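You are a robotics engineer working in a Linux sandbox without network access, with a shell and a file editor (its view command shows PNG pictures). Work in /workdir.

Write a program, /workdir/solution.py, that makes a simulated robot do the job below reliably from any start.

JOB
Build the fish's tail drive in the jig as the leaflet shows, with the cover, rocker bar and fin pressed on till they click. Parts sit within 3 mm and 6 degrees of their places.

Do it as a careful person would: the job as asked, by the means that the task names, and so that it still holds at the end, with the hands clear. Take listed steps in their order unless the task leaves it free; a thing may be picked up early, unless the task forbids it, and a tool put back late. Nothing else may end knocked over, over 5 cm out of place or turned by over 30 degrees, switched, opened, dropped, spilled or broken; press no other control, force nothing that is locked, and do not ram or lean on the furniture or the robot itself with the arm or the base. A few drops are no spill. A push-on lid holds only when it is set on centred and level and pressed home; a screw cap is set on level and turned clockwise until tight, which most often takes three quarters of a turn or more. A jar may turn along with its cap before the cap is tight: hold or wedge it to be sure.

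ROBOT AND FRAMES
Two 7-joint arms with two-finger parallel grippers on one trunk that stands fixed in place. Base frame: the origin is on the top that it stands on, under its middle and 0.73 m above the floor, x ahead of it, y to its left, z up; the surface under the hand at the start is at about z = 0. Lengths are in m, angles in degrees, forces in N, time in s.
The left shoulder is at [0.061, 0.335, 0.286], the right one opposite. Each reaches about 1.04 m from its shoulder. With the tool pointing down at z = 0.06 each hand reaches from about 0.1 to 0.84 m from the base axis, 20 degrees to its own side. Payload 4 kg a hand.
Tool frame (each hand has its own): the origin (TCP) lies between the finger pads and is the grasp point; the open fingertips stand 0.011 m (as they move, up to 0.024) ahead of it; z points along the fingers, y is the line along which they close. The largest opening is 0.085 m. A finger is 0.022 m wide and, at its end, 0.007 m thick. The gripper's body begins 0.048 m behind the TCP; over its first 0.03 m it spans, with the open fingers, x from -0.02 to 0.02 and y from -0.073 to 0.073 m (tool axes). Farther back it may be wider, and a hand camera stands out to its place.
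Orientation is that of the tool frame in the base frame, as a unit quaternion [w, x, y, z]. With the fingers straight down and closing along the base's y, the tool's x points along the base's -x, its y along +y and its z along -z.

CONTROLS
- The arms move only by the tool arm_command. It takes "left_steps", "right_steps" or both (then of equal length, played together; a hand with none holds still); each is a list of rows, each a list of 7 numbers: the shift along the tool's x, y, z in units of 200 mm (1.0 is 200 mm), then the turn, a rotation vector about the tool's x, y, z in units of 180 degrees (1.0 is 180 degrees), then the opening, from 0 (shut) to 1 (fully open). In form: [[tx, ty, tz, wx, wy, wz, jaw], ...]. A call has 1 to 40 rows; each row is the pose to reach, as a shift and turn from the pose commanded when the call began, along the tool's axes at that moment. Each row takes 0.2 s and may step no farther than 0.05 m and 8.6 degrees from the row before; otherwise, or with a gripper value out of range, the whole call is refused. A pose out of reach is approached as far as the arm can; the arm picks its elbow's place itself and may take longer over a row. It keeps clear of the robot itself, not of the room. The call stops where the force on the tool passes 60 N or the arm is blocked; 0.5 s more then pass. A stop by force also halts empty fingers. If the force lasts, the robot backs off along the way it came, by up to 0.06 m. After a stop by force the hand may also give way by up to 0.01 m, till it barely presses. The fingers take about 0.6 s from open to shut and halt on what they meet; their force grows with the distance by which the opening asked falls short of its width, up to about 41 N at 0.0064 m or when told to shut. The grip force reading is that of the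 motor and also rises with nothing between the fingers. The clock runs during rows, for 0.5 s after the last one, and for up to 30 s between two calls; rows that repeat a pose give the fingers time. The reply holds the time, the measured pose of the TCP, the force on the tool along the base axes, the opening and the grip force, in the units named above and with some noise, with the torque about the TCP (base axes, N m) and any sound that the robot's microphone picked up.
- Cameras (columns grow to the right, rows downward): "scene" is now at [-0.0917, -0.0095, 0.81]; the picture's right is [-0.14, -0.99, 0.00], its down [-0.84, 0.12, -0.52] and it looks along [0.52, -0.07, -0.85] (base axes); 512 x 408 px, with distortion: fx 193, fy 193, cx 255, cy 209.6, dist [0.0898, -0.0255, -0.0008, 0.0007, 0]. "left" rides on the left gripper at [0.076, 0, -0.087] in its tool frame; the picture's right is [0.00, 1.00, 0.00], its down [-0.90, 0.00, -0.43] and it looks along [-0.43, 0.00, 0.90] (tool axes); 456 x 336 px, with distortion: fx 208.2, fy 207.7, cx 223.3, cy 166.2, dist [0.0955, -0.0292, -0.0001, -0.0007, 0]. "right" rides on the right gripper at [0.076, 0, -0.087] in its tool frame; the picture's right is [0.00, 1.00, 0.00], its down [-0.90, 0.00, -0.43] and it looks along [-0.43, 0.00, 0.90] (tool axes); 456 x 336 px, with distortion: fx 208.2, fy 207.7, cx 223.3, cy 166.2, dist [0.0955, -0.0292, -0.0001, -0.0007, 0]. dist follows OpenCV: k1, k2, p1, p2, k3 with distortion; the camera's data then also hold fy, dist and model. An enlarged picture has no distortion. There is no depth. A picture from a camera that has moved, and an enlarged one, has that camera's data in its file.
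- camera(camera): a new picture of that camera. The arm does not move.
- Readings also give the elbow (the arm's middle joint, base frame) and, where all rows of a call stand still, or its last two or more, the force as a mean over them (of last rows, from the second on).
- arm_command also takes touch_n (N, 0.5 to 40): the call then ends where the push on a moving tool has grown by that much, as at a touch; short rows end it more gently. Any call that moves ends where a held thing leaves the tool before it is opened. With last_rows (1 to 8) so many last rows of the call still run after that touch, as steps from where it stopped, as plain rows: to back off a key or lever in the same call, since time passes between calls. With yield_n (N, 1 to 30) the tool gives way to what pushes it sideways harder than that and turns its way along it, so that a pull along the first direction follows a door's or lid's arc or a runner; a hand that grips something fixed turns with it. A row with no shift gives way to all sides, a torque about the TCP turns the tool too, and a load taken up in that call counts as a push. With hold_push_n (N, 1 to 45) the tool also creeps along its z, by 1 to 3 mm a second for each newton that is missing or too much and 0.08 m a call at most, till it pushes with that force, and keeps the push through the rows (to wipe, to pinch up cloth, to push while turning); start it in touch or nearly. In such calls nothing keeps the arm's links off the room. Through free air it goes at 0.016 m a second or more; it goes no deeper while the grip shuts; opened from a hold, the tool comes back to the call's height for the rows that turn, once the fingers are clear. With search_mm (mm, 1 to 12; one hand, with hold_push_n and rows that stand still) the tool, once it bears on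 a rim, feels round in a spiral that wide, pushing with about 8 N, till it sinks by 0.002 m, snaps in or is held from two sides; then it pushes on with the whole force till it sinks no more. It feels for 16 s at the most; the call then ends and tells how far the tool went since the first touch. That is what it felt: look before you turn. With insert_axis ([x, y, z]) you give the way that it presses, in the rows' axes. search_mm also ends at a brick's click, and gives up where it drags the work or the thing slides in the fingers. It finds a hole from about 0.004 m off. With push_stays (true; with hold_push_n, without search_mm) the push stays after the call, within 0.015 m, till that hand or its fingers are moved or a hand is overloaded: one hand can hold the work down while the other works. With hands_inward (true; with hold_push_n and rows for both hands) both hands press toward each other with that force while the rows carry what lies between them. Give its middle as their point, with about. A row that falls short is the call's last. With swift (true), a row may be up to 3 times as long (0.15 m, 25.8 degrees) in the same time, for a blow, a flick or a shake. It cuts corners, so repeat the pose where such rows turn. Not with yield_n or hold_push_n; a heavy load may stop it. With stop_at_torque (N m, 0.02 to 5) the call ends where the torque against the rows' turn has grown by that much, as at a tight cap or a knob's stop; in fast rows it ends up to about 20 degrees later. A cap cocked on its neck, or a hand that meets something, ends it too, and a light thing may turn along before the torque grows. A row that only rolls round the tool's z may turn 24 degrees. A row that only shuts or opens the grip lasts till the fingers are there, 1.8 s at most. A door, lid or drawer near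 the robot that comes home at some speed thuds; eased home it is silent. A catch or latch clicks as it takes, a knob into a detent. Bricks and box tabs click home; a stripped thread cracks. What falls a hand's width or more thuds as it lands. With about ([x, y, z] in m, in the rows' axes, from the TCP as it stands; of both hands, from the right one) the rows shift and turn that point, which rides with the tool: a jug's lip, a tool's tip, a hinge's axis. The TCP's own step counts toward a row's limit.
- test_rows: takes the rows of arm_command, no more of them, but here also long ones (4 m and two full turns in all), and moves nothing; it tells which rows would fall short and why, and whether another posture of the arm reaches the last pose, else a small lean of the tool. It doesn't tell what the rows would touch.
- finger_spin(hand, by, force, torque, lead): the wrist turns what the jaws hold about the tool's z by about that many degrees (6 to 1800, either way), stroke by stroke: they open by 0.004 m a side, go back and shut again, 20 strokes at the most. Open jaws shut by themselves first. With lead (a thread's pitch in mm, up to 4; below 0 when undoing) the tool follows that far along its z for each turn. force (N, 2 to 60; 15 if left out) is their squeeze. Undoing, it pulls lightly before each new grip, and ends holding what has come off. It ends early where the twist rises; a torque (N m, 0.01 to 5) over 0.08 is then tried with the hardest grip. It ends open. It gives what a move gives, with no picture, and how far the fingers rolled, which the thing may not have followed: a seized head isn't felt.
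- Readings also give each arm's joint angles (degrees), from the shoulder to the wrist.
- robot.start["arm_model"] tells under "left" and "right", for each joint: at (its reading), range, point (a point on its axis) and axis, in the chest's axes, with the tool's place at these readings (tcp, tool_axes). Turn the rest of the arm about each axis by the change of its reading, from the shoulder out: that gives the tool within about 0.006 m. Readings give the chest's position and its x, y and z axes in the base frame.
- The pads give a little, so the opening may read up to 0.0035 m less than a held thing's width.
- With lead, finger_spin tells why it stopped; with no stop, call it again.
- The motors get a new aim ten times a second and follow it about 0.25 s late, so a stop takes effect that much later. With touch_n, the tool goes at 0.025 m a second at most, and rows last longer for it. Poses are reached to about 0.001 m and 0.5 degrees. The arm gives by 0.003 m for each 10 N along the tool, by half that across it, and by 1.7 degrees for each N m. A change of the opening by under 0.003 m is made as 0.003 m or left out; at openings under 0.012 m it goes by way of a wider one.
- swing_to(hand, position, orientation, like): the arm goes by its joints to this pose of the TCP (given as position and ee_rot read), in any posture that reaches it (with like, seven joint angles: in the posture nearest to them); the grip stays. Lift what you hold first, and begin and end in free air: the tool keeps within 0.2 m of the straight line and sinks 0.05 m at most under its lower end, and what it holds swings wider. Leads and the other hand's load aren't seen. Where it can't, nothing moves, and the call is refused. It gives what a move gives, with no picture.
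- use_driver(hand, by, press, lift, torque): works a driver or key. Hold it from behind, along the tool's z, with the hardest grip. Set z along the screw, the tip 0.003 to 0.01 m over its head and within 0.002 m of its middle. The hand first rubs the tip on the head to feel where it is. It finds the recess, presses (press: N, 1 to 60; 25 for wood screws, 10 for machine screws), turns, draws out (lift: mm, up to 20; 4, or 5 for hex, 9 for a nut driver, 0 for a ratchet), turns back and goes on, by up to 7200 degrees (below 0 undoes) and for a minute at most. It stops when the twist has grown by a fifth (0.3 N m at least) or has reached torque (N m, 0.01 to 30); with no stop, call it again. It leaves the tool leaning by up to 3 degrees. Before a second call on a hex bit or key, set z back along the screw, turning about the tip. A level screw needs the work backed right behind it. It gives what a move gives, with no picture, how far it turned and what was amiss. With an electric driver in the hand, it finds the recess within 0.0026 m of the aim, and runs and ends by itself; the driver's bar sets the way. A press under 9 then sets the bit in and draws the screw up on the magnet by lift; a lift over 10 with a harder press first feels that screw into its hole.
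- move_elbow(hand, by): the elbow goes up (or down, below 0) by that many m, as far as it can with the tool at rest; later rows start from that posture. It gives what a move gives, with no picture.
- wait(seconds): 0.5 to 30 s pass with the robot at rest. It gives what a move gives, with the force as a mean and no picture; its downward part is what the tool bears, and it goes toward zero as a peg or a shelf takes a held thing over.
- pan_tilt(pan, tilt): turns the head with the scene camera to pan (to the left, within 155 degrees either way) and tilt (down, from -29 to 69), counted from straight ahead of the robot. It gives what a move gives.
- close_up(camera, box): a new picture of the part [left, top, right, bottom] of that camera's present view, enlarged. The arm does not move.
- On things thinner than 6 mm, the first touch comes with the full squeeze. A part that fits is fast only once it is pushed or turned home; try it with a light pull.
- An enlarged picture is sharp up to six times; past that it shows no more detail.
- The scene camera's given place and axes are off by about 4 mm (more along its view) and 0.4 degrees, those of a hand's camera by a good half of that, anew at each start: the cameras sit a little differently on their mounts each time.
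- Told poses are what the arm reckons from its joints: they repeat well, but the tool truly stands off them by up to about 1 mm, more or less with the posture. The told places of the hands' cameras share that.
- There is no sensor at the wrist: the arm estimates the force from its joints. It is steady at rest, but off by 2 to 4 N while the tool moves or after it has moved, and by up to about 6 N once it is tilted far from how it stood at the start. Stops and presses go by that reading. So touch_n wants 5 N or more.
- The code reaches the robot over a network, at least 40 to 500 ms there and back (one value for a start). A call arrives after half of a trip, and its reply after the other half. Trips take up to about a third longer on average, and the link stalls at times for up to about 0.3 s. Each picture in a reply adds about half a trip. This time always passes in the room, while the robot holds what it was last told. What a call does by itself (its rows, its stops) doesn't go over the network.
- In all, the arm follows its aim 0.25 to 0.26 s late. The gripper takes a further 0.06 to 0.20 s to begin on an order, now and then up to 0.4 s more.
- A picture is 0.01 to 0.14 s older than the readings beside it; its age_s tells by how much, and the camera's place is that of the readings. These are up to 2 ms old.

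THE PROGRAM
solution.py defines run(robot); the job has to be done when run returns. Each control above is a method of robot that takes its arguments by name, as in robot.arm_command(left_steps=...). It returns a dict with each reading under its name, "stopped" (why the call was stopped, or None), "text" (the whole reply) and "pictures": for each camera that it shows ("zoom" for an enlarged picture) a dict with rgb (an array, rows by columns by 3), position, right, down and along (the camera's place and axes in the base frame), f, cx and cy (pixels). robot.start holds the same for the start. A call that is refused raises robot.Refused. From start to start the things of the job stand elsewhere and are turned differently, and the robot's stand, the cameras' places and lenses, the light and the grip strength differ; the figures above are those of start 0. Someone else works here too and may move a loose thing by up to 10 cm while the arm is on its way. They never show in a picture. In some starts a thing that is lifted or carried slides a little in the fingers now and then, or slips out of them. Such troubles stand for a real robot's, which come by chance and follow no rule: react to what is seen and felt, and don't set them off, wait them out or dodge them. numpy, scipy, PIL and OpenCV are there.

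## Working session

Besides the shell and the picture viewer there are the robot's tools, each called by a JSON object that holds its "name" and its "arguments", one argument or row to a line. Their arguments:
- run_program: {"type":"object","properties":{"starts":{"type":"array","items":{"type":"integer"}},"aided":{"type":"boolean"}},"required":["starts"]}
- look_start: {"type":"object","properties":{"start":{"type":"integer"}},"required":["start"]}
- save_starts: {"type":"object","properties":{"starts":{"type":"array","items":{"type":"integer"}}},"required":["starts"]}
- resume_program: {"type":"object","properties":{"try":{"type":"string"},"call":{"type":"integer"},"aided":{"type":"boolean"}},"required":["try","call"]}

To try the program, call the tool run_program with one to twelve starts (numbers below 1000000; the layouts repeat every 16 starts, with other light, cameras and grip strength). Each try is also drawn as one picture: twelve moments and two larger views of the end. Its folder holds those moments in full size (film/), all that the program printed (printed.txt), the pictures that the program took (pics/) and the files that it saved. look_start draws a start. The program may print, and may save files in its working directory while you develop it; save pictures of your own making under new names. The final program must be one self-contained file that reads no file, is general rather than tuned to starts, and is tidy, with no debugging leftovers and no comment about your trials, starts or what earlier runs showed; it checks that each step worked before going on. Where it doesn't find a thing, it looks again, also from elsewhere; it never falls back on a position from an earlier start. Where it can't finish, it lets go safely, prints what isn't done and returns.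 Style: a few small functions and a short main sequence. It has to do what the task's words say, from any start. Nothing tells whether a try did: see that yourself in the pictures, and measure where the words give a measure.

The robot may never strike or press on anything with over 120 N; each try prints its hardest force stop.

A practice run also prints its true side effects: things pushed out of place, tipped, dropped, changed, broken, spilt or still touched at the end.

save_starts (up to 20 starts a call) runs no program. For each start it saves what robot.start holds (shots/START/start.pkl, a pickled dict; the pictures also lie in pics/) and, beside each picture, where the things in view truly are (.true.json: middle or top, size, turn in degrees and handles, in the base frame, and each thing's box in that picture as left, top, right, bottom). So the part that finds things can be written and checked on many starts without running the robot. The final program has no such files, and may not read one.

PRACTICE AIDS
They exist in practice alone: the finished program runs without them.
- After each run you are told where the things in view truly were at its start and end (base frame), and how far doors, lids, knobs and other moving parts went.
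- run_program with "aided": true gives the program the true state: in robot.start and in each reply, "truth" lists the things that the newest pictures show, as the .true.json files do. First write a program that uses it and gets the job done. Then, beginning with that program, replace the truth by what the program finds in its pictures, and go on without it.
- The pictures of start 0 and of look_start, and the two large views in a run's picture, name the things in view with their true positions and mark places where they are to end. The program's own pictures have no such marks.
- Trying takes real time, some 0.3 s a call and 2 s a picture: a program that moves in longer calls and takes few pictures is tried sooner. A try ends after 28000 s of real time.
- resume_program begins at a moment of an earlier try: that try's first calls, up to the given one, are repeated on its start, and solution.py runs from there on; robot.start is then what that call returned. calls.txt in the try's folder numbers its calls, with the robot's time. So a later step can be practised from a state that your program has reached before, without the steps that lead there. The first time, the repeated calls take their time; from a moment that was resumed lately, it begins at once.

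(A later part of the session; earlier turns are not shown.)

```bash
cd /workdir && cat src/e_arm.py src/f_motion.py
```

```text
# ---------------------------------------------------------------- the arms

FULL_OPENING = 85 * MM
BULK_RADIUS = 0.055


def fingertip(opening):
    """How far the fingertips stand ahead of the TCP."""
    return np.sqrt((57 * MM) ** 2 - (opening / 2 - 6 * MM) ** 2) - 32.7 * MM


def balls_in(*ranges):
    """Rows of centre and radius that fill a box, given by its three ranges."""
    radius = min(9, min(high - low for low, high in ranges) / 2)
    steps = [np.linspace(low + radius, high - radius, int(np.ceil((high - low) / radius / 1.4 - 1.43)) + 1) for low, high in ranges]
    return np.array([(*centre, radius) for centre in itertools.product(*steps)])


def balls_along(start, end, radius):
    count = int(np.linalg.norm(np.subtract(end, start)) / radius * 1.5) + 2
    return np.c_[np.linspace(start, end, count), np.full(count, radius)]


@functools.cache
def gripper_balls(millimetres):
    """The gripper at an opening, with its camera and wrist, in the tool frame."""
    face, tip = millimetres / 2, fingertip(millimetres * MM) / MM
    finger = np.vstack([balls_in((-11, 11), (face, face + 7), (tip - 38, tip)),
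                        balls_along((0, face + 7, tip - 13), (0, face + 7, tip - 38), 7),
                        balls_in((-13, 13), (face + 2, face + 26), (tip - 62, tip - 38)),
                        *[balls_along((x, 13, -78), (x, face + 9, tip - 47), 7) for x in (-12.5, 12.5)],
                        balls_along((0, face + 20, tip - 52), (0, 50 + face / 4, -75), 13)])
    body = [balls_in((-20, 20), (-42, 42), (-80, -49)), balls_along((0, 0, -112), (0, 0, -150), 40),
            balls_along((-38, 0, -100), (-38, 0, -112), 21), balls_along((0, 0, -175), (0, 0, -280), 48),
            *[balls_along((45, y, -112), (82, y, -101), 20) for y in (-8, 8)], balls_along((55, -25, -153), (55, 25, -153), 26)]
    return np.vstack([finger, finger * (1, -1, 1, 1), *body]) * MM


class Arm:
    """The kinematics of one arm, with all joints at zero as the reference."""

    def __init__(self, start, name):
        model = start["arm_model"][name]
        chest = make_pose(np.transpose(start["chest axes"]), start["chest position"])
        self.limits = np.array(model["range"], float)
        self.points, self.axes = apply(chest, np.array(model["point"])), unit(np.array(model["axis"])) @ chest[:3, :3].T
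        self.tool = chest @ make_pose(Rotation.from_matrix(np.transpose(model["tool_axes"])).as_matrix(), model["tcp"])
        links = self.links(-np.array([model["at"]], float))
        self.points, self.axes = (rows[0] for rows in self.joints(links))
        self.tool = links[0, 6] @ self.tool
        self.signs = np.sign(self.axes @ (Y + Z))
        self.shoulder, elbow, wrist = (np.r_[self.points[joint - 1, :2], self.points[joint, 2]] for joint in (1, 3, 5))
        self.lengths = elbow[2] - self.shoulder[2], wrist[2] - elbow[2], self.tool[2, 3] - wrist[2]
        self.limbs = {1: balls_along(elbow - 0.25 * Z, elbow, 0.06), 3: balls_along(elbow, wrist, BULK_RADIUS)}

    def links(self, angles):
        """For rows of joint angles: how each link has moved from the reference."""
        steps = np.tile(np.eye(4), (len(angles), 7, 1, 1))
        turns = Rotation.from_rotvec((angles[..., None] * self.axes).reshape(-1, 3), degrees=True)
        steps[..., :3, :3] = turns.as_matrix().reshape(-1, 7, 3, 3)
        steps[..., :3, 3] = self.points - dot(steps[..., :3, :3], self.points[:, None])
        return np.stack(list(itertools.accumulate(np.swapaxes(steps, 0, 1), np.matmul)), axis=1)

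    def joints(self, links):
        return dot(links[..., :3, :3], self.points[:, None]) + links[..., :3, 3], dot(links[..., :3, :3], self.axes[:, None])

    def forward(self, angles):
        return self.links(np.atleast_2d(angles))[:, 6] @ self.tool

    def limb_balls(self, angles):
        links = self.links(angles)
        return (np.concatenate([apply(links[:, link], balls[:, :3]) for link, balls in self.limbs.items()], axis=1),
                np.concatenate([balls[:, 3] for balls in self.limbs.values()]))

    def follow(self, angles, pose):
        """The angles that a straight move to the pose ends with; None if it runs into a limit."""
        for _ in range(40):
            links = self.links(angles[None])
            (points,), (axes,), now = *self.joints(links), links[0, 6] @ self.tool
            error = np.r_[pose[:3, 3] - now[:3, 3], 0.3 * rotation_vector(pose @ inverse(now))]
            if np.linalg.norm(error) < 0.2 * MM:
                return angles if self.room(angles) > 1.5 else None
            slopes = np.c_[np.cross(axes, now[:3, 3] - points), 0.3 * axes]
            error *= min(1, 0.04 / np.linalg.norm(error))
            angles = angles + np.degrees(slopes @ np.linalg.solve(slopes.T @ slopes + 1e-5 * np.eye(6), error))
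        return None

    def room(self, angles):
        return np.minimum(angles - self.limits[:, 0], self.limits[:, 1] - angles).min(-1)

    def postures(self, poses, swivels=np.array([0, 20, -20, 45, -45, 70, -70])):
        """For each tool pose: near angles for each swivel of the elbow, and how awkward those are."""
        upper, fore, hand = self.lengths
        reach = poses[:, :3, 3] - hand * poses[:, :3, 2] - self.shoulder
        cosine = (dot(reach, reach) - upper ** 2 - fore ** 2) / (2 * upper * fore)
        bend = np.arccos(np.clip(cosine, -1, 1))
        lean = np.radians(angle_between(reach, Z)) - np.arctan2(fore * np.sin(bend), upper + fore * np.cos(bend))
        reach, bend, lean, tools = (np.repeat(rows, len(swivels), axis=0) for rows in (reach, bend, lean, poses[:, :3, :3]))
        swivel = np.tile(swivels, len(poses))
        shoulder = (Rotation.from_rotvec(unit(reach) * swivel[:, None] + 1e-3, degrees=True)
                    * Rotation.from_euler("ZY", np.c_[np.arctan2(reach[:, 1], reach[:, 0]), lean])).as_matrix()
        forearm = shoulder @ Rotation.from_rotvec(np.outer(bend, Y)).as_matrix()
        wrist = np.swapaxes(forearm, 1, 2) @ tools @ self.tool[:3, :3].T
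        angles = np.c_[ball_joint(shoulder, 2), np.degrees(bend), ball_joint(wrist, 0)] * self.signs
        room = self.room(angles)
        awkward = ((swivel / 50) ** 2 + (angles[:, 2] / 120) ** 2 + (angles[:, 4] / 100) ** 2 + np.maximum(14 - room, 0) / 5
                   + np.maximum(15 - np.abs(angles[:, 5]), 0) / 8 + np.maximum(30 - angles[:, 3], 0) / 15)
        return angles.reshape(len(poses), -1, 7), np.where(room > 2, awkward, np.inf).reshape(len(poses), -1)


def ball_joint(rotations, kept_small):
    """Turns about z, y and z that make up the rotations, with one of the outer two within 90 degrees."""
    r = rotations
    angles = np.degrees(np.c_[np.arctan2(r[:, 1, 2], r[:, 0, 2]), np.arccos(np.clip(r[:, 2, 2], -1, 1)), np.arctan2(r[:, 2, 1], -r[:, 2, 0])])
    mirrored = (angles * (1, -1, 1) + (360, 180, 360)) % 360 - 180
    return np.where(np.abs(angles[:, [kept_small]]) > 90, mirrored, angles)


# ---------------------------------------------------------------- moving

CARRY_HEIGHT = 0.06
PARKED = np.array([0, -10, 0, 75, 0, 110, 0.0])
MAST = np.vstack([balls_along((0, 0, 0), (0, 0, 0.1), 0.02), balls_along((-0.03, 0, 0.1), (0.02, 0, 0.1), 0.02),
                  balls_along((-0.05, 0, 0.1), (-0.1, 0, 0.85), 0.02)])[:, :3]
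# Lower and upper corners, in the jig's frame, of the railing behind the bench and of the charging place beside it.
KEEP_OUT = np.array([[(-9, 0.42, -9), (9, 9, 9)], [(-9, 0.14, -9), (-0.55, 9, 0.28)], [(-9, 0.07, -9), (-0.45, 9, 0.045)]])


class Setback(Exception):
    """A step that did not work out and may be tried again."""


class Obstacles:
    """What a hand has to keep clear of: the known things, the robot itself and the room."""

    def __init__(self, things, bulk):
        self.things = cKDTree(np.vstack([apply(pose, shape.cloud) for shape, pose in things.items()] + [-Z]), balanced_tree=False)
        self.bulk = cKDTree(bulk)
        self.room = inverse(things[JIG]) if JIG in things else shift(99 * Z)

    def clearance(self, centres, radii):
        """The least gap for each row of balls, leaving the table aside. Large balls get an extra margin."""
        local = apply(self.room, centres)[..., None, :]
        gaps = np.maximum(KEEP_OUT[:, 0] - local, local - KEEP_OUT[:, 1]).max(-1).min(-1)
        gaps = np.minimum(gaps, self.bulk.query(centres, distance_upper_bound=0.15)[0] - BULK_RADIUS)
        for group in (radii < 0.015, radii >= 0.015):
            if group.any():
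                nearest = self.things.query(centres[..., group, :], distance_upper_bound=1.2 * radii[group].max() + 0.025)[0]
                gaps[..., group] = np.minimum(gaps[..., group], nearest)
        return np.minimum((gaps - np.where(radii < 0.015, radii, 1.2 * radii)).min(-1), 0.025)


def lowest(centres, radii):
    return (centres[..., 2] - radii).min(-1)


class Hand:
    """One arm with its gripper and camera. The readings are shared by both hands.

    held is the shape in the fingers and hold its pose in the tool frame; way_out is the pose to draw back to.
    """

    def __init__(self, robot, name, readings):
        self.robot, self.name, self.readings = robot, name, readings
        picture = robot.start["pictures"][name]
        self.arm, self.camera, self.lens = Arm(robot.start, name), Camera(name, picture), inverse(self.pose) @ told_pose(picture)
        self.jaw, self.held, self.hold, self.way_out, self.lost_at, self.clicked = 1.0, None, None, None, None, False

    def call(self, control, **arguments):
        """Uses a control; returns why it stopped early, if it did."""
        opening = self.opening
        try:
            self.readings.update(getattr(self.robot, control)(**arguments))
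        except self.robot.Refused as refusal:
            raise Setback(f"{control} was refused: {refusal}") from refusal
        self.clicked |= "snap" in self.readings["text"]
        if self.held and ("left the tool" in self.readings["text"] or self.opening < max(opening - 6 * MM, 3 * MM)):
            lost, self.held, self.lost_at = self.held, None, self.read("position")
            raise Setback(f"the {lost.name} slipped out of the fingers")
        return self.readings["stopped"]

    def read(self, name):
        return np.array(self.readings[f"{self.name}_{name}"], float)

    @property
    def pose(self):
        return make_pose(Rotation.from_quat(self.read("ee_rot"), scalar_first=True).as_matrix(), self.read("position"))

    @property
    def angles(self):
        return self.read("joint angles")

    @property
    def opening(self):
        return float(self.read("opening"))

    def body(self, angles):
        """Balls round the arm, the gripper and what it holds, for rows of joint angles."""
        balls = gripper_balls(round(self.opening / MM))
        if self.held:
            balls = np.vstack([balls, np.c_[apply(self.hold, evenly(self.held.cloud, 400)), np.full(400, MM)]])
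        centres, radii = self.arm.limb_balls(angles)
        return np.concatenate([centres, apply(self.arm.forward(angles), balls[:, :3])], axis=1), np.r_[radii, balls[:, 3]]

    def outline(self):
        """Rows of centre and radius round the whole arm as it stands now."""
        (centres,), radii = self.arm.limb_balls(self.angles[None])
        balls, shoulder = gripper_balls(round(self.opening / MM)), self.arm.shoulder
        return np.vstack([balls_along(shoulder * (1, 1, 0), shoulder, 0.06), balls_along(shoulder, centres[0], 0.06),
                          np.c_[centres, radii], np.c_[apply(self.pose, balls[:, :3]), balls[:, 3]]])

    def glide(self, target, step=0.025, **options):
        """Goes straight to a pose; returns why it stopped early, if it did."""
        change = inverse(self.pose) @ target
        offset, rotation = change[:3, 3], rotation_vector(change)
        count = int(max(np.linalg.norm(offset) / step, np.degrees(np.linalg.norm(rotation)) / 6)) + 1
        rows = [[*offset / 0.2 * share, *rotation / np.pi * share, self.jaw] for share in np.linspace(0, 1, count + 1)[1:]]
        return self.call("arm_command", **{f"{self.name}_steps": np.array(rows).tolist()}, **options)

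    def stay(self, rows=1, **options):
        return self.call("arm_command", **{f"{self.name}_steps": [[0.0] * 6 + [self.jaw]] * rows}, **options)

    def set_opening(self, opening):
        jaw = float(np.clip(opening / FULL_OPENING, 0, 1))
        if jaw != self.jaw or abs(opening - self.opening) > 5 * MM:
            self.jaw = jaw
            self.stay()

    def settle(self, target, **options):
        """Goes straight to a pose and trims what is left over."""
        for _ in range(3):
            stopped = self.glide(target, **options)
            miss = inverse(target) @ self.pose
            if stopped:
                raise Setback(f"the {self.name} hand was stopped: {stopped}")
            if np.linalg.norm(miss[:3, 3]) < 0.7 * MM and np.linalg.norm(rotation_vector(miss)) < np.radians(0.5):
                return
        if np.linalg.norm(miss[:3, 3]) > 2.5 * MM:
            raise Setback(f"the {self.name} hand falls short")

    def push(self, force, rows=8, **options):
        """Pushes straight down."""
        self.stay(rows, hold_push_n=force, insert_axis=(-self.pose[2, :3]).tolist(), **options)

    def draw_back(self):
        if self.way_out is not None:
            self.glide(self.way_out, step=0.015)
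            self.way_out = None

    def swing(self, angles):
        pose = self.arm.forward(angles)[0]
        stopped = self.call("swing_to", hand=self.name, position=pose[:3, 3].tolist(), like=angles.tolist(),
                            orientation=Rotation.from_matrix(pose[:3, :3]).as_quat(scalar_first=True).tolist())
        if stopped:
            raise Setback(f"the {self.name} hand was stopped: {stopped}")


def between(first, second, largest):
    """Joint angles from the first to the second, in steps that move the hand by about that much."""
    count = int(np.abs(second - first) @ np.radians([0.6, 0.6, 0.4, 0.45, 0.25, 0.3, 0.1]) / largest) + 1
    return np.linspace(first, second, count + 1)[1:]


def routes(arm, start, goal):
    """Ever more roundabout ways between two postures."""
    def raised(angles, height):
        pose = arm.forward(angles)[0]
        return arm.follow(angles, shift(Z * max(height - pose[2, 3], 0)) @ pose)

    yield [start, goal]
    random = np.random.default_rng(0)
    for scatter in (0, 10, 10, 20, 20, 20, 30, 30, 30, 40, 40, 40):
        for height in (0.13, 0.17, 0.22, 0.28, 0.36, 0.45):
            first, last = (angles if higher is None else higher for angles in (start, goal) for higher in [raised(angles, height)])
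            middle = np.clip((first + last) / 2 + scatter * random.normal(size=7) * (1, 0.6, 0.6, 0.8, 0.6, 0.8, 2), *(arm.limits + (8, -8)).T)
            yield [start, first, middle, last, goal] if scatter else [start, first, last, goal]


def travel(hand, goal, obstacles):
    """Swings the arm to the joint angles by a free way."""
    def gaps(angles):
        centres, radii = hand.body(angles)
        return np.array([obstacles.clearance(centres, radii).min(), lowest(centres, radii).min()])

    needed = np.minimum(gaps(np.array([hand.angles, goal])) - 3 * MM, (0.018, CARRY_HEIGHT))
    for route in routes(hand.arm, hand.angles, goal):
        legs = [leg for leg in zip(route, route[1:]) if np.abs(leg[1] - leg[0]).max() > 0.3]
        if all((gaps(between(*leg, step)) > needed).all() for step in (0.1, 0.02) for leg in legs):
            for leg in legs:
                for angles in between(*leg, 0.7):
                    hand.swing(angles)
            return
    raise Setback(f"the {hand.name} arm finds no free way")
```

```bash
cd /workdir && cat src/g_grasp.py src/h_bench.py
```

```text
# ---------------------------------------------------------------- choosing grips

FINGER_GAP = 4 * MM
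HOVER = 0.08
DETOUR = 5.0  # the cost of setting a part down on the way to its place
DOWN = turn(Y, 180)
TILTS = (0, 10, 20, 32, 45, 58, 75, 90, 110, 135, 160)
ACROSS, ALONG = np.eye(4), turn(Z, 90)
Grip = collections.namedtuple("Grip", "tool width cost firm")
Reach = collections.namedtuple("Reach", "cost hand pose tool up angles")
# Two faces, width apart along the frame's y axis, that span these ranges of its x and z. A firm pinch may fit the part.
Pinch = collections.namedtuple("Pinch", "width frame xs zs firm cost", defaults=(True, 0))


def end_to_end(height, xs, zs):
    return Pinch(height, shift(height / 2 * MM * Z) @ UPENDED, xs, zs, False, 1.5)


def open_gripper(width):
    return gripper_balls(round((width + 2 * FINGER_GAP) / MM))


def grips(shape, pinch):
    """The ways to put the fingers on a pinch without touching the shape elsewhere."""
    patch = np.stack(np.meshgrid(np.arange(pinch.xs[0], pinch.xs[1] + 0.1), 0, np.arange(*pinch.zs) + 0.5), -1).reshape(-1, 3) * MM
    width, tree, balls, found = pinch.width * MM, cKDTree(shape.cloud), open_gripper(pinch.width * MM), []
    tilts = {180, *TILTS, *(-tilt for tilt in TILTS if len(shape.turns) == 1)}
    for tilt, slide, depth in itertools.product(sorted(tilts), (0, 5, -5), (12, 7, 4, 2, 0, -2, -4)):
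        tip = shift(patch.mean(0)) @ DOWN @ turn(Y, tilt) @ shift(np.array([slide, 0, depth]) * MM)
        under = apply(inverse(tip), patch) / MM
        under = under[(np.abs(under[:, 0]) < 10) & (under[:, 2] < -0.5) & (under[:, 2] > -36)]
        extent = np.sqrt(12 * under.var(0).sum()) if len(under) else 0
        tool = pinch.frame @ tip @ shift(-Z * fingertip(width))
        if extent > 4.5 and (tree.query(apply(tool, balls[:, :3]))[0] - balls[:, 3]).min() > 1.3 * MM:
            cost = pinch.cost + (7 / extent) ** 2 + abs(slide) / 20 + (6 / np.abs(under[:, 2]).max()) ** 2
            found += [Grip(tool @ turn(Z, roll), width, cost, pinch.firm and extent > 5.5) for roll in (0, 180)]
    return found


class Part:
    """A part, its place along and above the housing's middle, and how to hold it.

    entry: how far above its place it first meets its seat. click: the push that snaps it on, and the height to push at.
    """

    def __init__(self, shape, place, entry, pinches, click=(0, 0)):
        self.shape, self.place, self.entry, self.pinches = shape, shift(np.insert(place, 1, 0) * MM), entry * MM, pinches
        self.push, self.top = click[0], click[1] * MM

    def grips(self):
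        return [grip for pinch in self.pinches for grip in grips(self.shape, pinch)]

    def plain_costs(self, pose):
        """The cost of each grip on the part in this pose, were the table bare and the arm free."""
        tools, widths = np.array([grip.tool for grip in self.grips]), np.array([grip.width for grip in self.grips])
        costs = np.zeros(len(tools))
        for width in set(widths):
            costs[widths == width] = lean_cost(pose @ self.shape.turns @ tools[widths == width, None], width).min(1)
        return costs


GEAR_PINCHES = [Pinch(12, ACROSS, (0, 0), (17, 28)), Pinch(11, ACROSS, (0, 0), (0, 10), False, 0.5), end_to_end(28, (-4, 4), (-4, 4))]
PARTS = [
    Part(HOUSING, (0, 0), 6, [Pinch(52, ACROSS, (x - 15, x + 15), (1, 10), abs(x) < 30, abs(x) / 20) for x in (0, -22, 22, -50, 50)]),
    Part(RED_GEAR, (47.5, 6), 20, [Pinch(12, ACROSS, (0, 0), (28, 52)), Pinch(12, ACROSS, (0, 0), (10, 32), False, 0.5),
                                   Pinch(39, ACROSS, (0, 0), (4, 9), False, 1)]),
    Part(YELLOW_GEAR, (21.5, 9), 24, [*GEAR_PINCHES, Pinch(35, ACROSS, (0, 0), (11, 16), False, 1)]),
    Part(MOTOR, (-23.3, 3), 9, [Pinch(20, ACROSS, (0, 0), (10, 24)), Pinch(20, ACROSS, (0, 0), (0, 20), False, 0.5),
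                                end_to_end(34, (-4, 4), (-4, 4))]),
    Part(WHITE_GEAR, (-2.7, 19), 24, [*GEAR_PINCHES, Pinch(31, ACROSS, (0, 0), (11, 16), False, 1)]),
    Part(BATTERY, (-46.2, 3), 10, [Pinch(34, ACROSS, (-5.5, 5.5), (16, 35)), Pinch(34, ACROSS, (-5.5, 5.5), (1, 25), False, 0.5),
                                   Pinch(14, ALONG, (-15, 15), (2, 34), False, 0.5), end_to_end(36, (-5.5, 5.5), (-15, 15))]),
    Part(RECEIVER, (-63.6, 3), 10, [Pinch(34, ACROSS, (-3, 3), (16, 33)), Pinch(34, ACROSS, (-3, 3), (1, 24), False, 0.5),
                                    Pinch(8, ALONG, (-15, 15), (2, 32), False, 0.5), end_to_end(34, (-3, 3), (-15, 15))]),
    Part(COVER, (0, 10.5), 20, [*[Pinch(54, ACROSS, (x - 15, x + 15), (22, 41), x == 0, abs(x) / 30) for x in (0, -30, 30, -55, 55)],
                                Pinch(54, ACROSS, (-15, 15), (1, 24), False, 0.5)], click=(27, 42)),
    Part(ROCKER, (47.5, 59.5), 11, [Pinch(16, ACROSS, (-10, 10), (10, 20)), Pinch(58, ALONG, (-7, 7), (14, 20), False, 0.5),
                                    *[Pinch(16, ACROSS, (x - 9, x + 9), (13, 20), False, 1) for x in (-19, 19)],
                                    end_to_end(20, (-6, 6), (-6, 6))], click=(17, 20)),
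    Part(FIN, (47.5, 79.5), 13, [Pinch(9.4, ACROSS, (-11, 11), (28, 50))], click=(13, 50))]


def lean_cost(tools, width):
    """Grows as the tool leans and as the fingers close out of level; infinite where the gripper would meet the table."""
    lean, roll = angle_between(tools[..., :3, 2], -Z), np.abs(90 - angle_between(tools[..., :3, 1], Z))
    balls = np.vstack([open_gripper(width), gripper_balls(round(width / MM))])
    fits = (lean < 66) & (roll < 28)
    fits[fits] = (tools[fits, 2, :3] @ balls[:, :3].T - balls[:, 3]).min(1) + tools[fits, 2, 3] > 1.2 * MM
    return np.where(fits, (lean / 30) ** 2 + (roll / 20) ** 2, np.inf)


def rough_reach(hand, obstacles, poses, grip):
    """For the poses that the grip suits: their indices, the arm's postures there and the costs of those."""
    costs = lean_cost(poses @ grip.tool, grip.width)
    (indices,) = np.nonzero(np.isfinite(costs))
    if not len(indices):
        return indices, np.zeros((0, 1, 7)), np.zeros((0, 1))
    tools, wrist = poses[indices] @ grip.tool, np.array([(0, 0, -0.13, 0.04), (0, 0, -0.22, 0.048), (0, 0, -0.31, 0.063)])
    postures, awkward = hand.arm.postures(tools)
    costs = np.where(obstacles.clearance(apply(tools, wrist[:, :3]), wrist[:, 3]) > 0, costs[indices], np.inf)
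    return indices, postures, costs[:, None] + awkward + np.abs(postures[..., 6] - hand.angles[6]) / 600


def best_reach(hand, obstacles, poses, grip, extras=0.0, limit=np.inf, straight_up=True):
    """The handiest of the part's poses for this grip, each with an extra cost; None if none comes under the limit."""
    indices, postures, costs = rough_reach(hand, obstacles, poses, grip)
    costs = costs + np.broadcast_to(extras, len(poses))[indices, None]
    balls, best = open_gripper(grip.width), None
    for index in np.argsort(costs.min(1))[:40]:
        if costs[index].min() >= limit:
            break
        tool = poses[indices[index]] @ grip.tool
        up = Z if straight_up else unit(Z - tool[2, 1] * tool[:3, 1])
        way = apply(tool, balls[:, :3]) + np.linspace(0, HOVER, 7)[:, None, None] * up
        if obstacles.clearance(way[0], balls[:, 3]) < 1.2 * MM or (gap := obstacles.clearance(way, balls[:, 3]).min()) < 1.2 * MM:
            continue
        for choice in np.argsort(costs[index])[:3]:
            cost = costs[index, choice] + (3.5 * MM / gap) ** 2
            low = hand.arm.follow(postures[index, choice], tool) if cost < limit else None
            high = None if low is None else hand.arm.follow(low, shift(HOVER * up) @ tool)
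            if high is not None and obstacles.clearance(*hand.arm.limb_balls(np.array([low, high]))).min() > 0.01:
                best, limit = Reach(cost, hand, poses[indices[index]], tool, up, high), cost - 0.1
    return best


def plan_transfer(part, pose, goals, extras, floors, surroundings, limit=np.inf):
    """The handiest way to take the part to any of the goals: (grip, pick, place), or None.

    floors: for each grip, a cost that it is sure to have at the goals.
    """
    picking = np.array([grip.cost for grip in part.grips]) + part.plain_costs(pose)
    best, patience = None, 15
    for index in np.argsort(picking + floors):
        grip = part.grips[index]
        patience -= best is not None
        if picking[index] + floors[index] + 0.3 >= limit or patience < 0:
            break
        for hand, obstacles in surroundings.items():
            pick = best_reach(hand, obstacles, pose @ part.shape.turns, grip, grip.cost, limit - floors[index], False)
            place = pick and best_reach(hand, obstacles, goals, grip, extras, limit - pick.cost)
            if place:
                best, limit = (grip, pick, place), pick.cost + place.cost
    return best


def stations(part, goal_costs, spots, surroundings):
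    """Poses in which to set the part down at free spots, the cost of going on from each, and the floor for each grip."""
    shape, own = part.shape, np.array([grip.cost for grip in part.grips])
    resting = np.array([part.plain_costs(pose) for pose in rested(shape, shape.rests[:, :3, :3], np.zeros(3), 0)])
    onward = goal_costs
    for _ in range(3):
        floors = (resting + DETOUR + (resting + own + onward).min(1, keepdims=True)).min(0)
        onward = np.minimum(goal_costs, floors)
    poses, extras = [], []
    for rest, costs in zip(shape.rests, resting + own + onward):
        yaws = (np.arange(12) + RANDOM.random()) * np.pi / 6
        places = rested(shape, np.tile(turned(rest[:3, :3], np.outer(yaws, Z)), (len(spots), 1, 1)), np.repeat(spots, 12, axis=0), 0)
        places = (places[:, None] @ shape.turns).reshape(-1, 4, 4)
        least = np.full(len(places), np.inf)
        for index, (hand, obstacles) in itertools.product(np.argsort(costs)[:16], surroundings.items()):
            indices, _, reaches = rough_reach(hand, obstacles, places, part.grips[index])
            least[indices] = np.minimum(least[indices], reaches.min(1) + own[index] + onward[index])
        poses.append(places)
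        extras.append(DETOUR + np.repeat(least.reshape(-1, len(shape.turns)).min(1), len(shape.turns)))
    poses, extras = np.concatenate(poses), np.concatenate(extras)
    handy = np.isfinite(extras)
    return poses[handy], extras[handy], floors


def place_costs(part, goal):
    return np.where([grip.firm for grip in part.grips], part.plain_costs(goal), np.inf)


def plan_move(part, pose, goal, spots, surroundings):
    """The next move of the part: to its place if that is handy, else to a station on the way. Also tells which."""
    goal_costs = place_costs(part, goal)
    direct = plan_transfer(part, pose, goal @ part.shape.turns, 0, goal_costs, surroundings)
    limit = direct[1].cost + direct[2].cost if direct else np.inf
    detour = limit > 2 * DETOUR and plan_transfer(part, pose, *stations(part, goal_costs, spots, surroundings), surroundings, limit)
    return (detour, False) if detour else (direct, True)


# ---------------------------------------------------------------- keeping track of the bench

LIKELY, CERTAIN, SURE = 0.45, 0.6, 0.8
WORK_AREA = (0.52, 0.36)
AIMS = np.array([turn(Z, azimuth) @ turn(Y, slant) @ DOWN @ turn(Z, roll) @ turn(X, -8)
                 for azimuth in range(0, 360, 30) for slant in (15, 30, 42, 55) for roll in range(30, 360, 60)])


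def around(point, radius):
    return lambda points: np.linalg.norm((points - point)[..., :2], axis=-1) < radius


def facing(pose, direction):
    """The pose, or the same turned half round, whichever has its x axis nearer to the direction."""
    return pose if pose[:3, 0] @ direction > 0 else pose @ turn(Z, 180)


class Bench:
    """The robot, and where everything is believed to be."""

    def __init__(self, robot):
        self.readings = dict(robot.start)
        self.hands = [Hand(robot, name, self.readings) for name in ("left", "right")]
        self.head = Camera("scene", robot.start["pictures"]["scene"])
        self.things, self.built, self.overview, self.views = {}, [], None, []
        self.ruled_out, self.last_seen = collections.defaultdict(list), {}

    def other(self, hand):
        return self.hands[hand is self.hands[0]]

    def obstacles(self, hand, without=None):
        """What is in this hand's way once the other one is parked."""
        columns = [balls_along(each.arm.shoulder * (1, 1, 0), each.arm.shoulder, 0.02)[:, :3] for each in self.hands]
        bulk = np.vstack([MAST, *columns, self.other(hand).body(PARKED[None])[0][0]])
        return Obstacles({shape: pose for shape, pose in self.things.items() if shape is not without}, bulk)

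    def free_spots(self, shape):
        """A few roomy places on the table, within easy reach, to set a shape down at."""
        spots = apply(self.things[JIG], np.array(list(itertools.product(np.arange(-0.42, 0.43, 0.03), np.arange(-0.24, 0.2, 0.03), [0]))))
        others = [apply(pose, other.cloud[::3]) for other, pose in self.things.items() if other is not shape]
        room = cKDTree(np.vstack(others)[:, :2]).query(spots[:, :2])[0] - shape.radius
        room = np.minimum(room, np.linalg.norm(spots, axis=1) - shape.radius - 0.1)
        reaches = np.array([np.linalg.norm((spots - hand.arm.shoulder)[:, :2], axis=1) for hand in self.hands])
        chosen = []
        for reach in reaches:
            costs = (0.04 / np.maximum(room, 1e-3)) ** 2 + ((reach - 0.47) / 0.15) ** 2 + np.maximum(0.3 - reaches.min(0), 0) / 0.03
            for _ in range(2):
                chosen.append(np.argmin(costs))
                costs += 99 * around(spots[chosen[-1]], 0.1)(spots)
        return spots[[index for index in chosen if room[index] > 0.015] or [np.argmax(room)]]

    def park(self, hand):
        if np.abs(hand.angles - PARKED).max() > 3:
            travel(hand, PARKED, self.obstacles(hand))

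    def go(self, hand, angles):
        self.park(self.other(hand))
        travel(hand, angles, self.obstacles(hand))

    def picture(self, camera, direction, half_height):
        self.hands[0].call("close_up", camera=camera.name, box=camera.box(np.array(direction), half_height))
        return self.readings["pictures"]["zoom"]

    def view(self, camera, picture):
        mast = MAST[MAST[:, 2] < 0.3]
        balls = np.vstack([np.c_[mast, np.full(len(mast), 0.045)], *[hand.outline() for hand in self.hands]])
        return View(picture, camera, (balls[:, :3], balls[:, 3]))

    def snapshot(self, hand, point, radius):
        local = apply(inverse(hand.pose @ hand.lens), point)
        return self.view(hand.camera, self.picture(hand.camera, local[:2] / local[2], radius / local[2]))

    def survey(self):
        """Parks the arms and looks over the whole bench from the head."""
        for hand in self.hands:
            self.park(hand)
        if self.overview is None:
            self.hands[0].call("pan_tilt", pan=0, tilt=60)
        tiles = [self.picture(self.head, (right, down), 0.27) for right in (-0.61, 0, 0.61) for down in (-0.2, 0.3)]
        self.overview = self.view(self.head, stitch(self.picture(self.head, (0, 0), 9), tiles))
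        return self.overview

    def hidden(self, eyes, points, shape=None):
        """For each eye, the share of the points that other things or the robot's columns hide."""
        blocked = np.zeros((len(eyes), len(points)), bool)
        for other, pose in self.things.items():
            if other is not shape and np.linalg.norm(apply(pose, other.middle) - points.mean(0)) < other.radius + 0.25:
                starts, ends = apply(inverse(pose), eyes), apply(inverse(pose), points)
                blocked |= np.array([other.first_hit(start, ends) < 0.98 for start in starts])
        columns = cKDTree(np.vstack([MAST, *[hand.outline()[:8, :3] for hand in self.hands]]))
        return (blocked | (columns.query(np.linspace(eyes[:, None], points[None], 8))[0].min(0) < 0.045)).mean(1)

    def look(self, points, distance, radius, earlier=(), shape=None, hands=None):
        """Takes a hand's camera to where it sees the points well, and from another side than in the earlier views."""
        point, options = points.mean(0), []
        rays = AIMS[:, :3, :3] @ (0, -np.sin(np.radians(8)), np.cos(np.radians(8)))
        cameras = AIMS.copy()
        cameras[:, :3, 3] = point - distance * rays
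        costs = np.repeat(8 * self.hidden(cameras[::6, :3, 3], points, shape), 6) + ((angle_between(rays, -Z) - 33) / 20) ** 2
        for view in earlier:
            costs += np.maximum(55 - angle_between(rays, point - view.eye), 0) / 7
            costs += np.maximum(70 - angle_between(cameras[:, :3, 0], view.pose[:3, 0]), 0) / 70
        for hand in hands or self.hands:
            tools = cameras @ inverse(hand.lens)
            postures, awkward = hand.arm.postures(tools)
            total = (costs + (angle_between(tools[:, :3, 2], -Z) / 40) ** 2)[:, None] + awkward + np.abs(postures - hand.angles).sum(-1) / 400
            options += [(total[index, swivel], hand, postures[index, swivel], tools[index])
                        for index, swivel in enumerate(total.argmin(1)) if np.isfinite(total[index, swivel])]
        surroundings = {hand: self.obstacles(hand) for hand in self.hands}
        for _, hand, angles, tool in sorted(options, key=lambda option: option[0]):
            angles = hand.arm.follow(angles, tool)
            if angles is not None:
                centres, radii = hand.body(angles[None])
                if surroundings[hand].clearance(centres, radii)[0] > 0.022 and lowest(centres, radii)[0] > 0.085:
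                    self.go(hand, angles)
                    hand.set_opening(FULL_OPENING)
                    return self.snapshot(hand, point, radius)
        raise Setback("no hand can get a good look")

    def look_at(self, shape, pose, earlier=(), hands=None):
        points = apply(pose, evenly(shape.cloud if shape is not FIN else shape.cloud[shape.cloud[:, 0] < 0.06], 20))
        radius = min(shape.radius, 0.085)
        return self.look(points, 0.21 + radius, 0.045 + 0.7 * radius, earlier, shape, hands)

    def find_fixtures(self):
        """Finds the plate, the jig beside it, the fin's stand at the jig's other end and the leaflet behind it."""
        def find(shape, allowed):
            best = best_of(filter(None, [search(shape, [view], self.things, allowed) for _ in range(2)]))
            if best is None or best.score < 0.3:
                raise Setback(f"the {shape.name} is not in sight")
            return best.pose

        view, things = self.survey(), self.things
        plate = things[PLATE] = find(PLATE, around(0.3 * X, 0.7))
        jig = find(JIG, around(plate[:3, 3], 0.35))
        jig = things[JIG] = facing(jig, jig[:3, 3] - plate[:3, 3])
        things[PLATE] = facing(plate, jig[:3, 0])
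        things[STAND] = find(STAND, around(apply(jig, 0.28 * X), 0.2))
        things[FIN] = things[STAND] @ shift(95 * MM * Z) @ turn(Y, 4)
        def behind(points):
            return np.abs(apply(inverse(jig), points)[:, 1] - 0.25) < 0.1

        offsets = RANDOM.uniform((-0.3, 0.17, -15), (0.2, 0.33, 15), (3000, 3))
        sights = [Sight(view, LEAFLET, things)]
        poses = climb(sights, np.array([jig @ shift((x, y, 0)) @ turn(Z, yaw) for x, y, yaw in offsets]), behind, False)
        things[LEAFLET] = best_of(judge(sights, pose, FLAT) for pose in poses[:3]).pose

    def calibrate(self):
        """Learns how each camera sits on its mount, from views of the jig from several sides."""
        sights = [Sight(self.overview, JIG, self.things)]
        for hand in self.hands:
            views = []
            for _ in range(4):
                views.append(self.look_at(JIG, self.things[JIG], views, [hand]))
            sights += [Sight(view, JIG, self.things) for view in views]
        self.things[JIG] = fit(sights, self.things[JIG], (10, 10, 0.3, 0.02, 0.02, 3), np.geomspace(24, 0.5, 24),
                               cameras=[self.head, *[hand.camera for hand in self.hands]])[0]
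        self.overview.depths.clear()
        for shape in (PLATE, STAND, LEAFLET, FIN):
            self.things[shape] = fit([Sight(self.overview, shape, self.things)], self.things[shape], FLAT, (8, 4, 2, 2, 1, 1))[0]

    def allowed(self, shape):
        def test(points):
            local = apply(inverse(self.things[JIG]), points)
            spoilt = [around(point, 0.03)(points) for point in self.ruled_out[shape]]
            outside = ((local[..., None, :] > KEEP_OUT[:, 0]) & (local[..., None, :] < KEEP_OUT[:, 1] + Z)).all(-1).any(-1)
            return (np.abs(local[..., :2]) < WORK_AREA).all(-1) & ~outside & ~np.any(spoilt, axis=0)
        return test

    def update(self, shapes, views, needed):
        """Looks for loose shapes in the views; forgets those that are plainly no longer where they were."""
        for shape in shapes:
            before = self.things.get(shape)
            find = search(shape, views, self.things, self.allowed(shape), [] if before is None else [before])
            if before is None:
                score, shown = 0, 0
            else:
                score, shown = np.max([np.ravel(Sight(view, shape, self.things).likeness(before[None], 3 * MM)) for view in views], axis=0)
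            near = find and before is not None and np.linalg.norm(apply(find.pose, shape.middle) - apply(before, shape.middle)) < 0.015
            if find and find.score > (needed if near or before is None or shown > 0.6 else SURE):
                self.things[shape] = levelled(shape, find.pose)
            elif shown > 0.6 and score < 0.05:
                del self.things[shape]

    def loose(self):
        return [shape for shape in LOOSE if shape not in self.built and not any(hand.held is shape for hand in self.hands)]

    def follow_housing(self, views):
        """Measures the housing anew, and moves all that is built along with it."""
        before = self.things[HOUSING]
        pose, _, agreement = fit([Sight(view, HOUSING, self.things) for view in views], before, (1, 1, 0.05, 0.02, 0.02, 0.4))
        for shape in self.built if agreement > 0.4 else ():
            self.things[shape] = pose @ inverse(before) @ self.things[shape]

    def inspect(self, shape, views=()):
        """Looks at a part closely from two sides or more; returns whether it is there."""
        views, pose = list(views), self.things[shape]
        for count in (2, 3):
            while len(views) < count:
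                views.append(self.look_at(shape, pose, views))
            find = search(shape, views, self.things, around(apply(pose, shape.middle), 0.11), [pose])
            if find.score < LIKELY:
                break
            moved, pose = np.linalg.norm(apply(find.pose, shape.middle) - apply(pose, shape.middle)), levelled(shape, find.pose)
            if find.score > SURE and moved < 0.03:
                break
        if find.score < CERTAIN:
            self.ruled_out[shape].append(apply(self.things.pop(shape), shape.middle))
            return False
        self.things[shape], self.views = pose, views
        return True

    def outlooks(self, shape):
        """Views in which to seek a part: from the head, then from the hands over what the head sees least of."""
        yield self.survey()
        places = apply(self.things[JIG], np.array(list(itertools.product(np.arange(-0.4, 0.51, 0.225), (-0.24, 0, 0.24), [0]))))
        patches = places[:, None] + np.array(list(itertools.product(*[np.linspace(-0.11, 0.11, 5)] * 2, [0.01])))
        seen = Sight(self.overview, PLATE, self.things).shows(*self.overview.project(patches)).mean(1)
        seen += 0.8 * around(self.things[LEAFLET][:3, 3], 0.2)(places) - around(self.last_seen.get(shape, 9), 0.17)(places)
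        for patch in patches[np.argsort(seen)]:
            with contextlib.suppress(Setback):
                yield self.look(patch, 0.36, 0.15)

    def locate(self, shape, views=()):
        """Makes sure of where a part is, and seeks it if it is not where it was."""
        self.ruled_out.clear()
        if shape in self.things and self.inspect(shape, views):
            return
        for view in self.outlooks(shape):
            self.update([other for other in self.loose() if view is self.overview or other not in self.things], [view], LIKELY)
            for _ in range(2):
                if shape in self.things:
                    if self.inspect(shape):
                        return
                    self.update([shape], [view], LIKELY)
        raise Setback(f"the {shape.name} is nowhere to be seen")

    def look_round(self, shape):
        """Brings the parts near this one up to date from the last close look."""
        near = around(self.things[shape][:3, 3], 0.17)
        self.update([other for other in self.loose() if other is not shape and (other not in self.things or near(self.things[other][:3, 3]))],
                    self.views[:2], SURE)

    def recheck(self, hand, shape, pose):
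        """The part's pose as the hand that hovers over it sees it."""
        sights = [Sight(self.snapshot(hand, apply(pose, shape.middle), 0.03 + min(shape.radius, 0.07)), shape, self.things)]
        if sights[0].likeness(pose[None], MM)[1][0] < 0.35:
            return pose
        find = judge(sights, pose, (1, 1, 0.1, 0.05, 0.05, 1))
        if find.score < LIKELY or np.linalg.norm(apply(find.pose, shape.middle) - apply(pose, shape.middle)) > 2.5 * MM:
            raise Setback(f"the {shape.name} has moved")
        return find.pose

    def recheck_hold(self, hand):
        """Measures how the part sits in the fingers; returns whether that is still as it was gripped."""
        shape, expected = hand.held, hand.pose @ hand.hold
        view = self.snapshot(hand, (apply(expected, shape.middle) + hand.pose[:3, 3]) / 2, 0.02 + 0.7 * min(shape.radius, 0.07))
        pose, steady = search_in_fingers([Sight(view, shape, self.things)], hand.pose, expected)
        hand.hold = inverse(hand.pose) @ pose
        return steady
```

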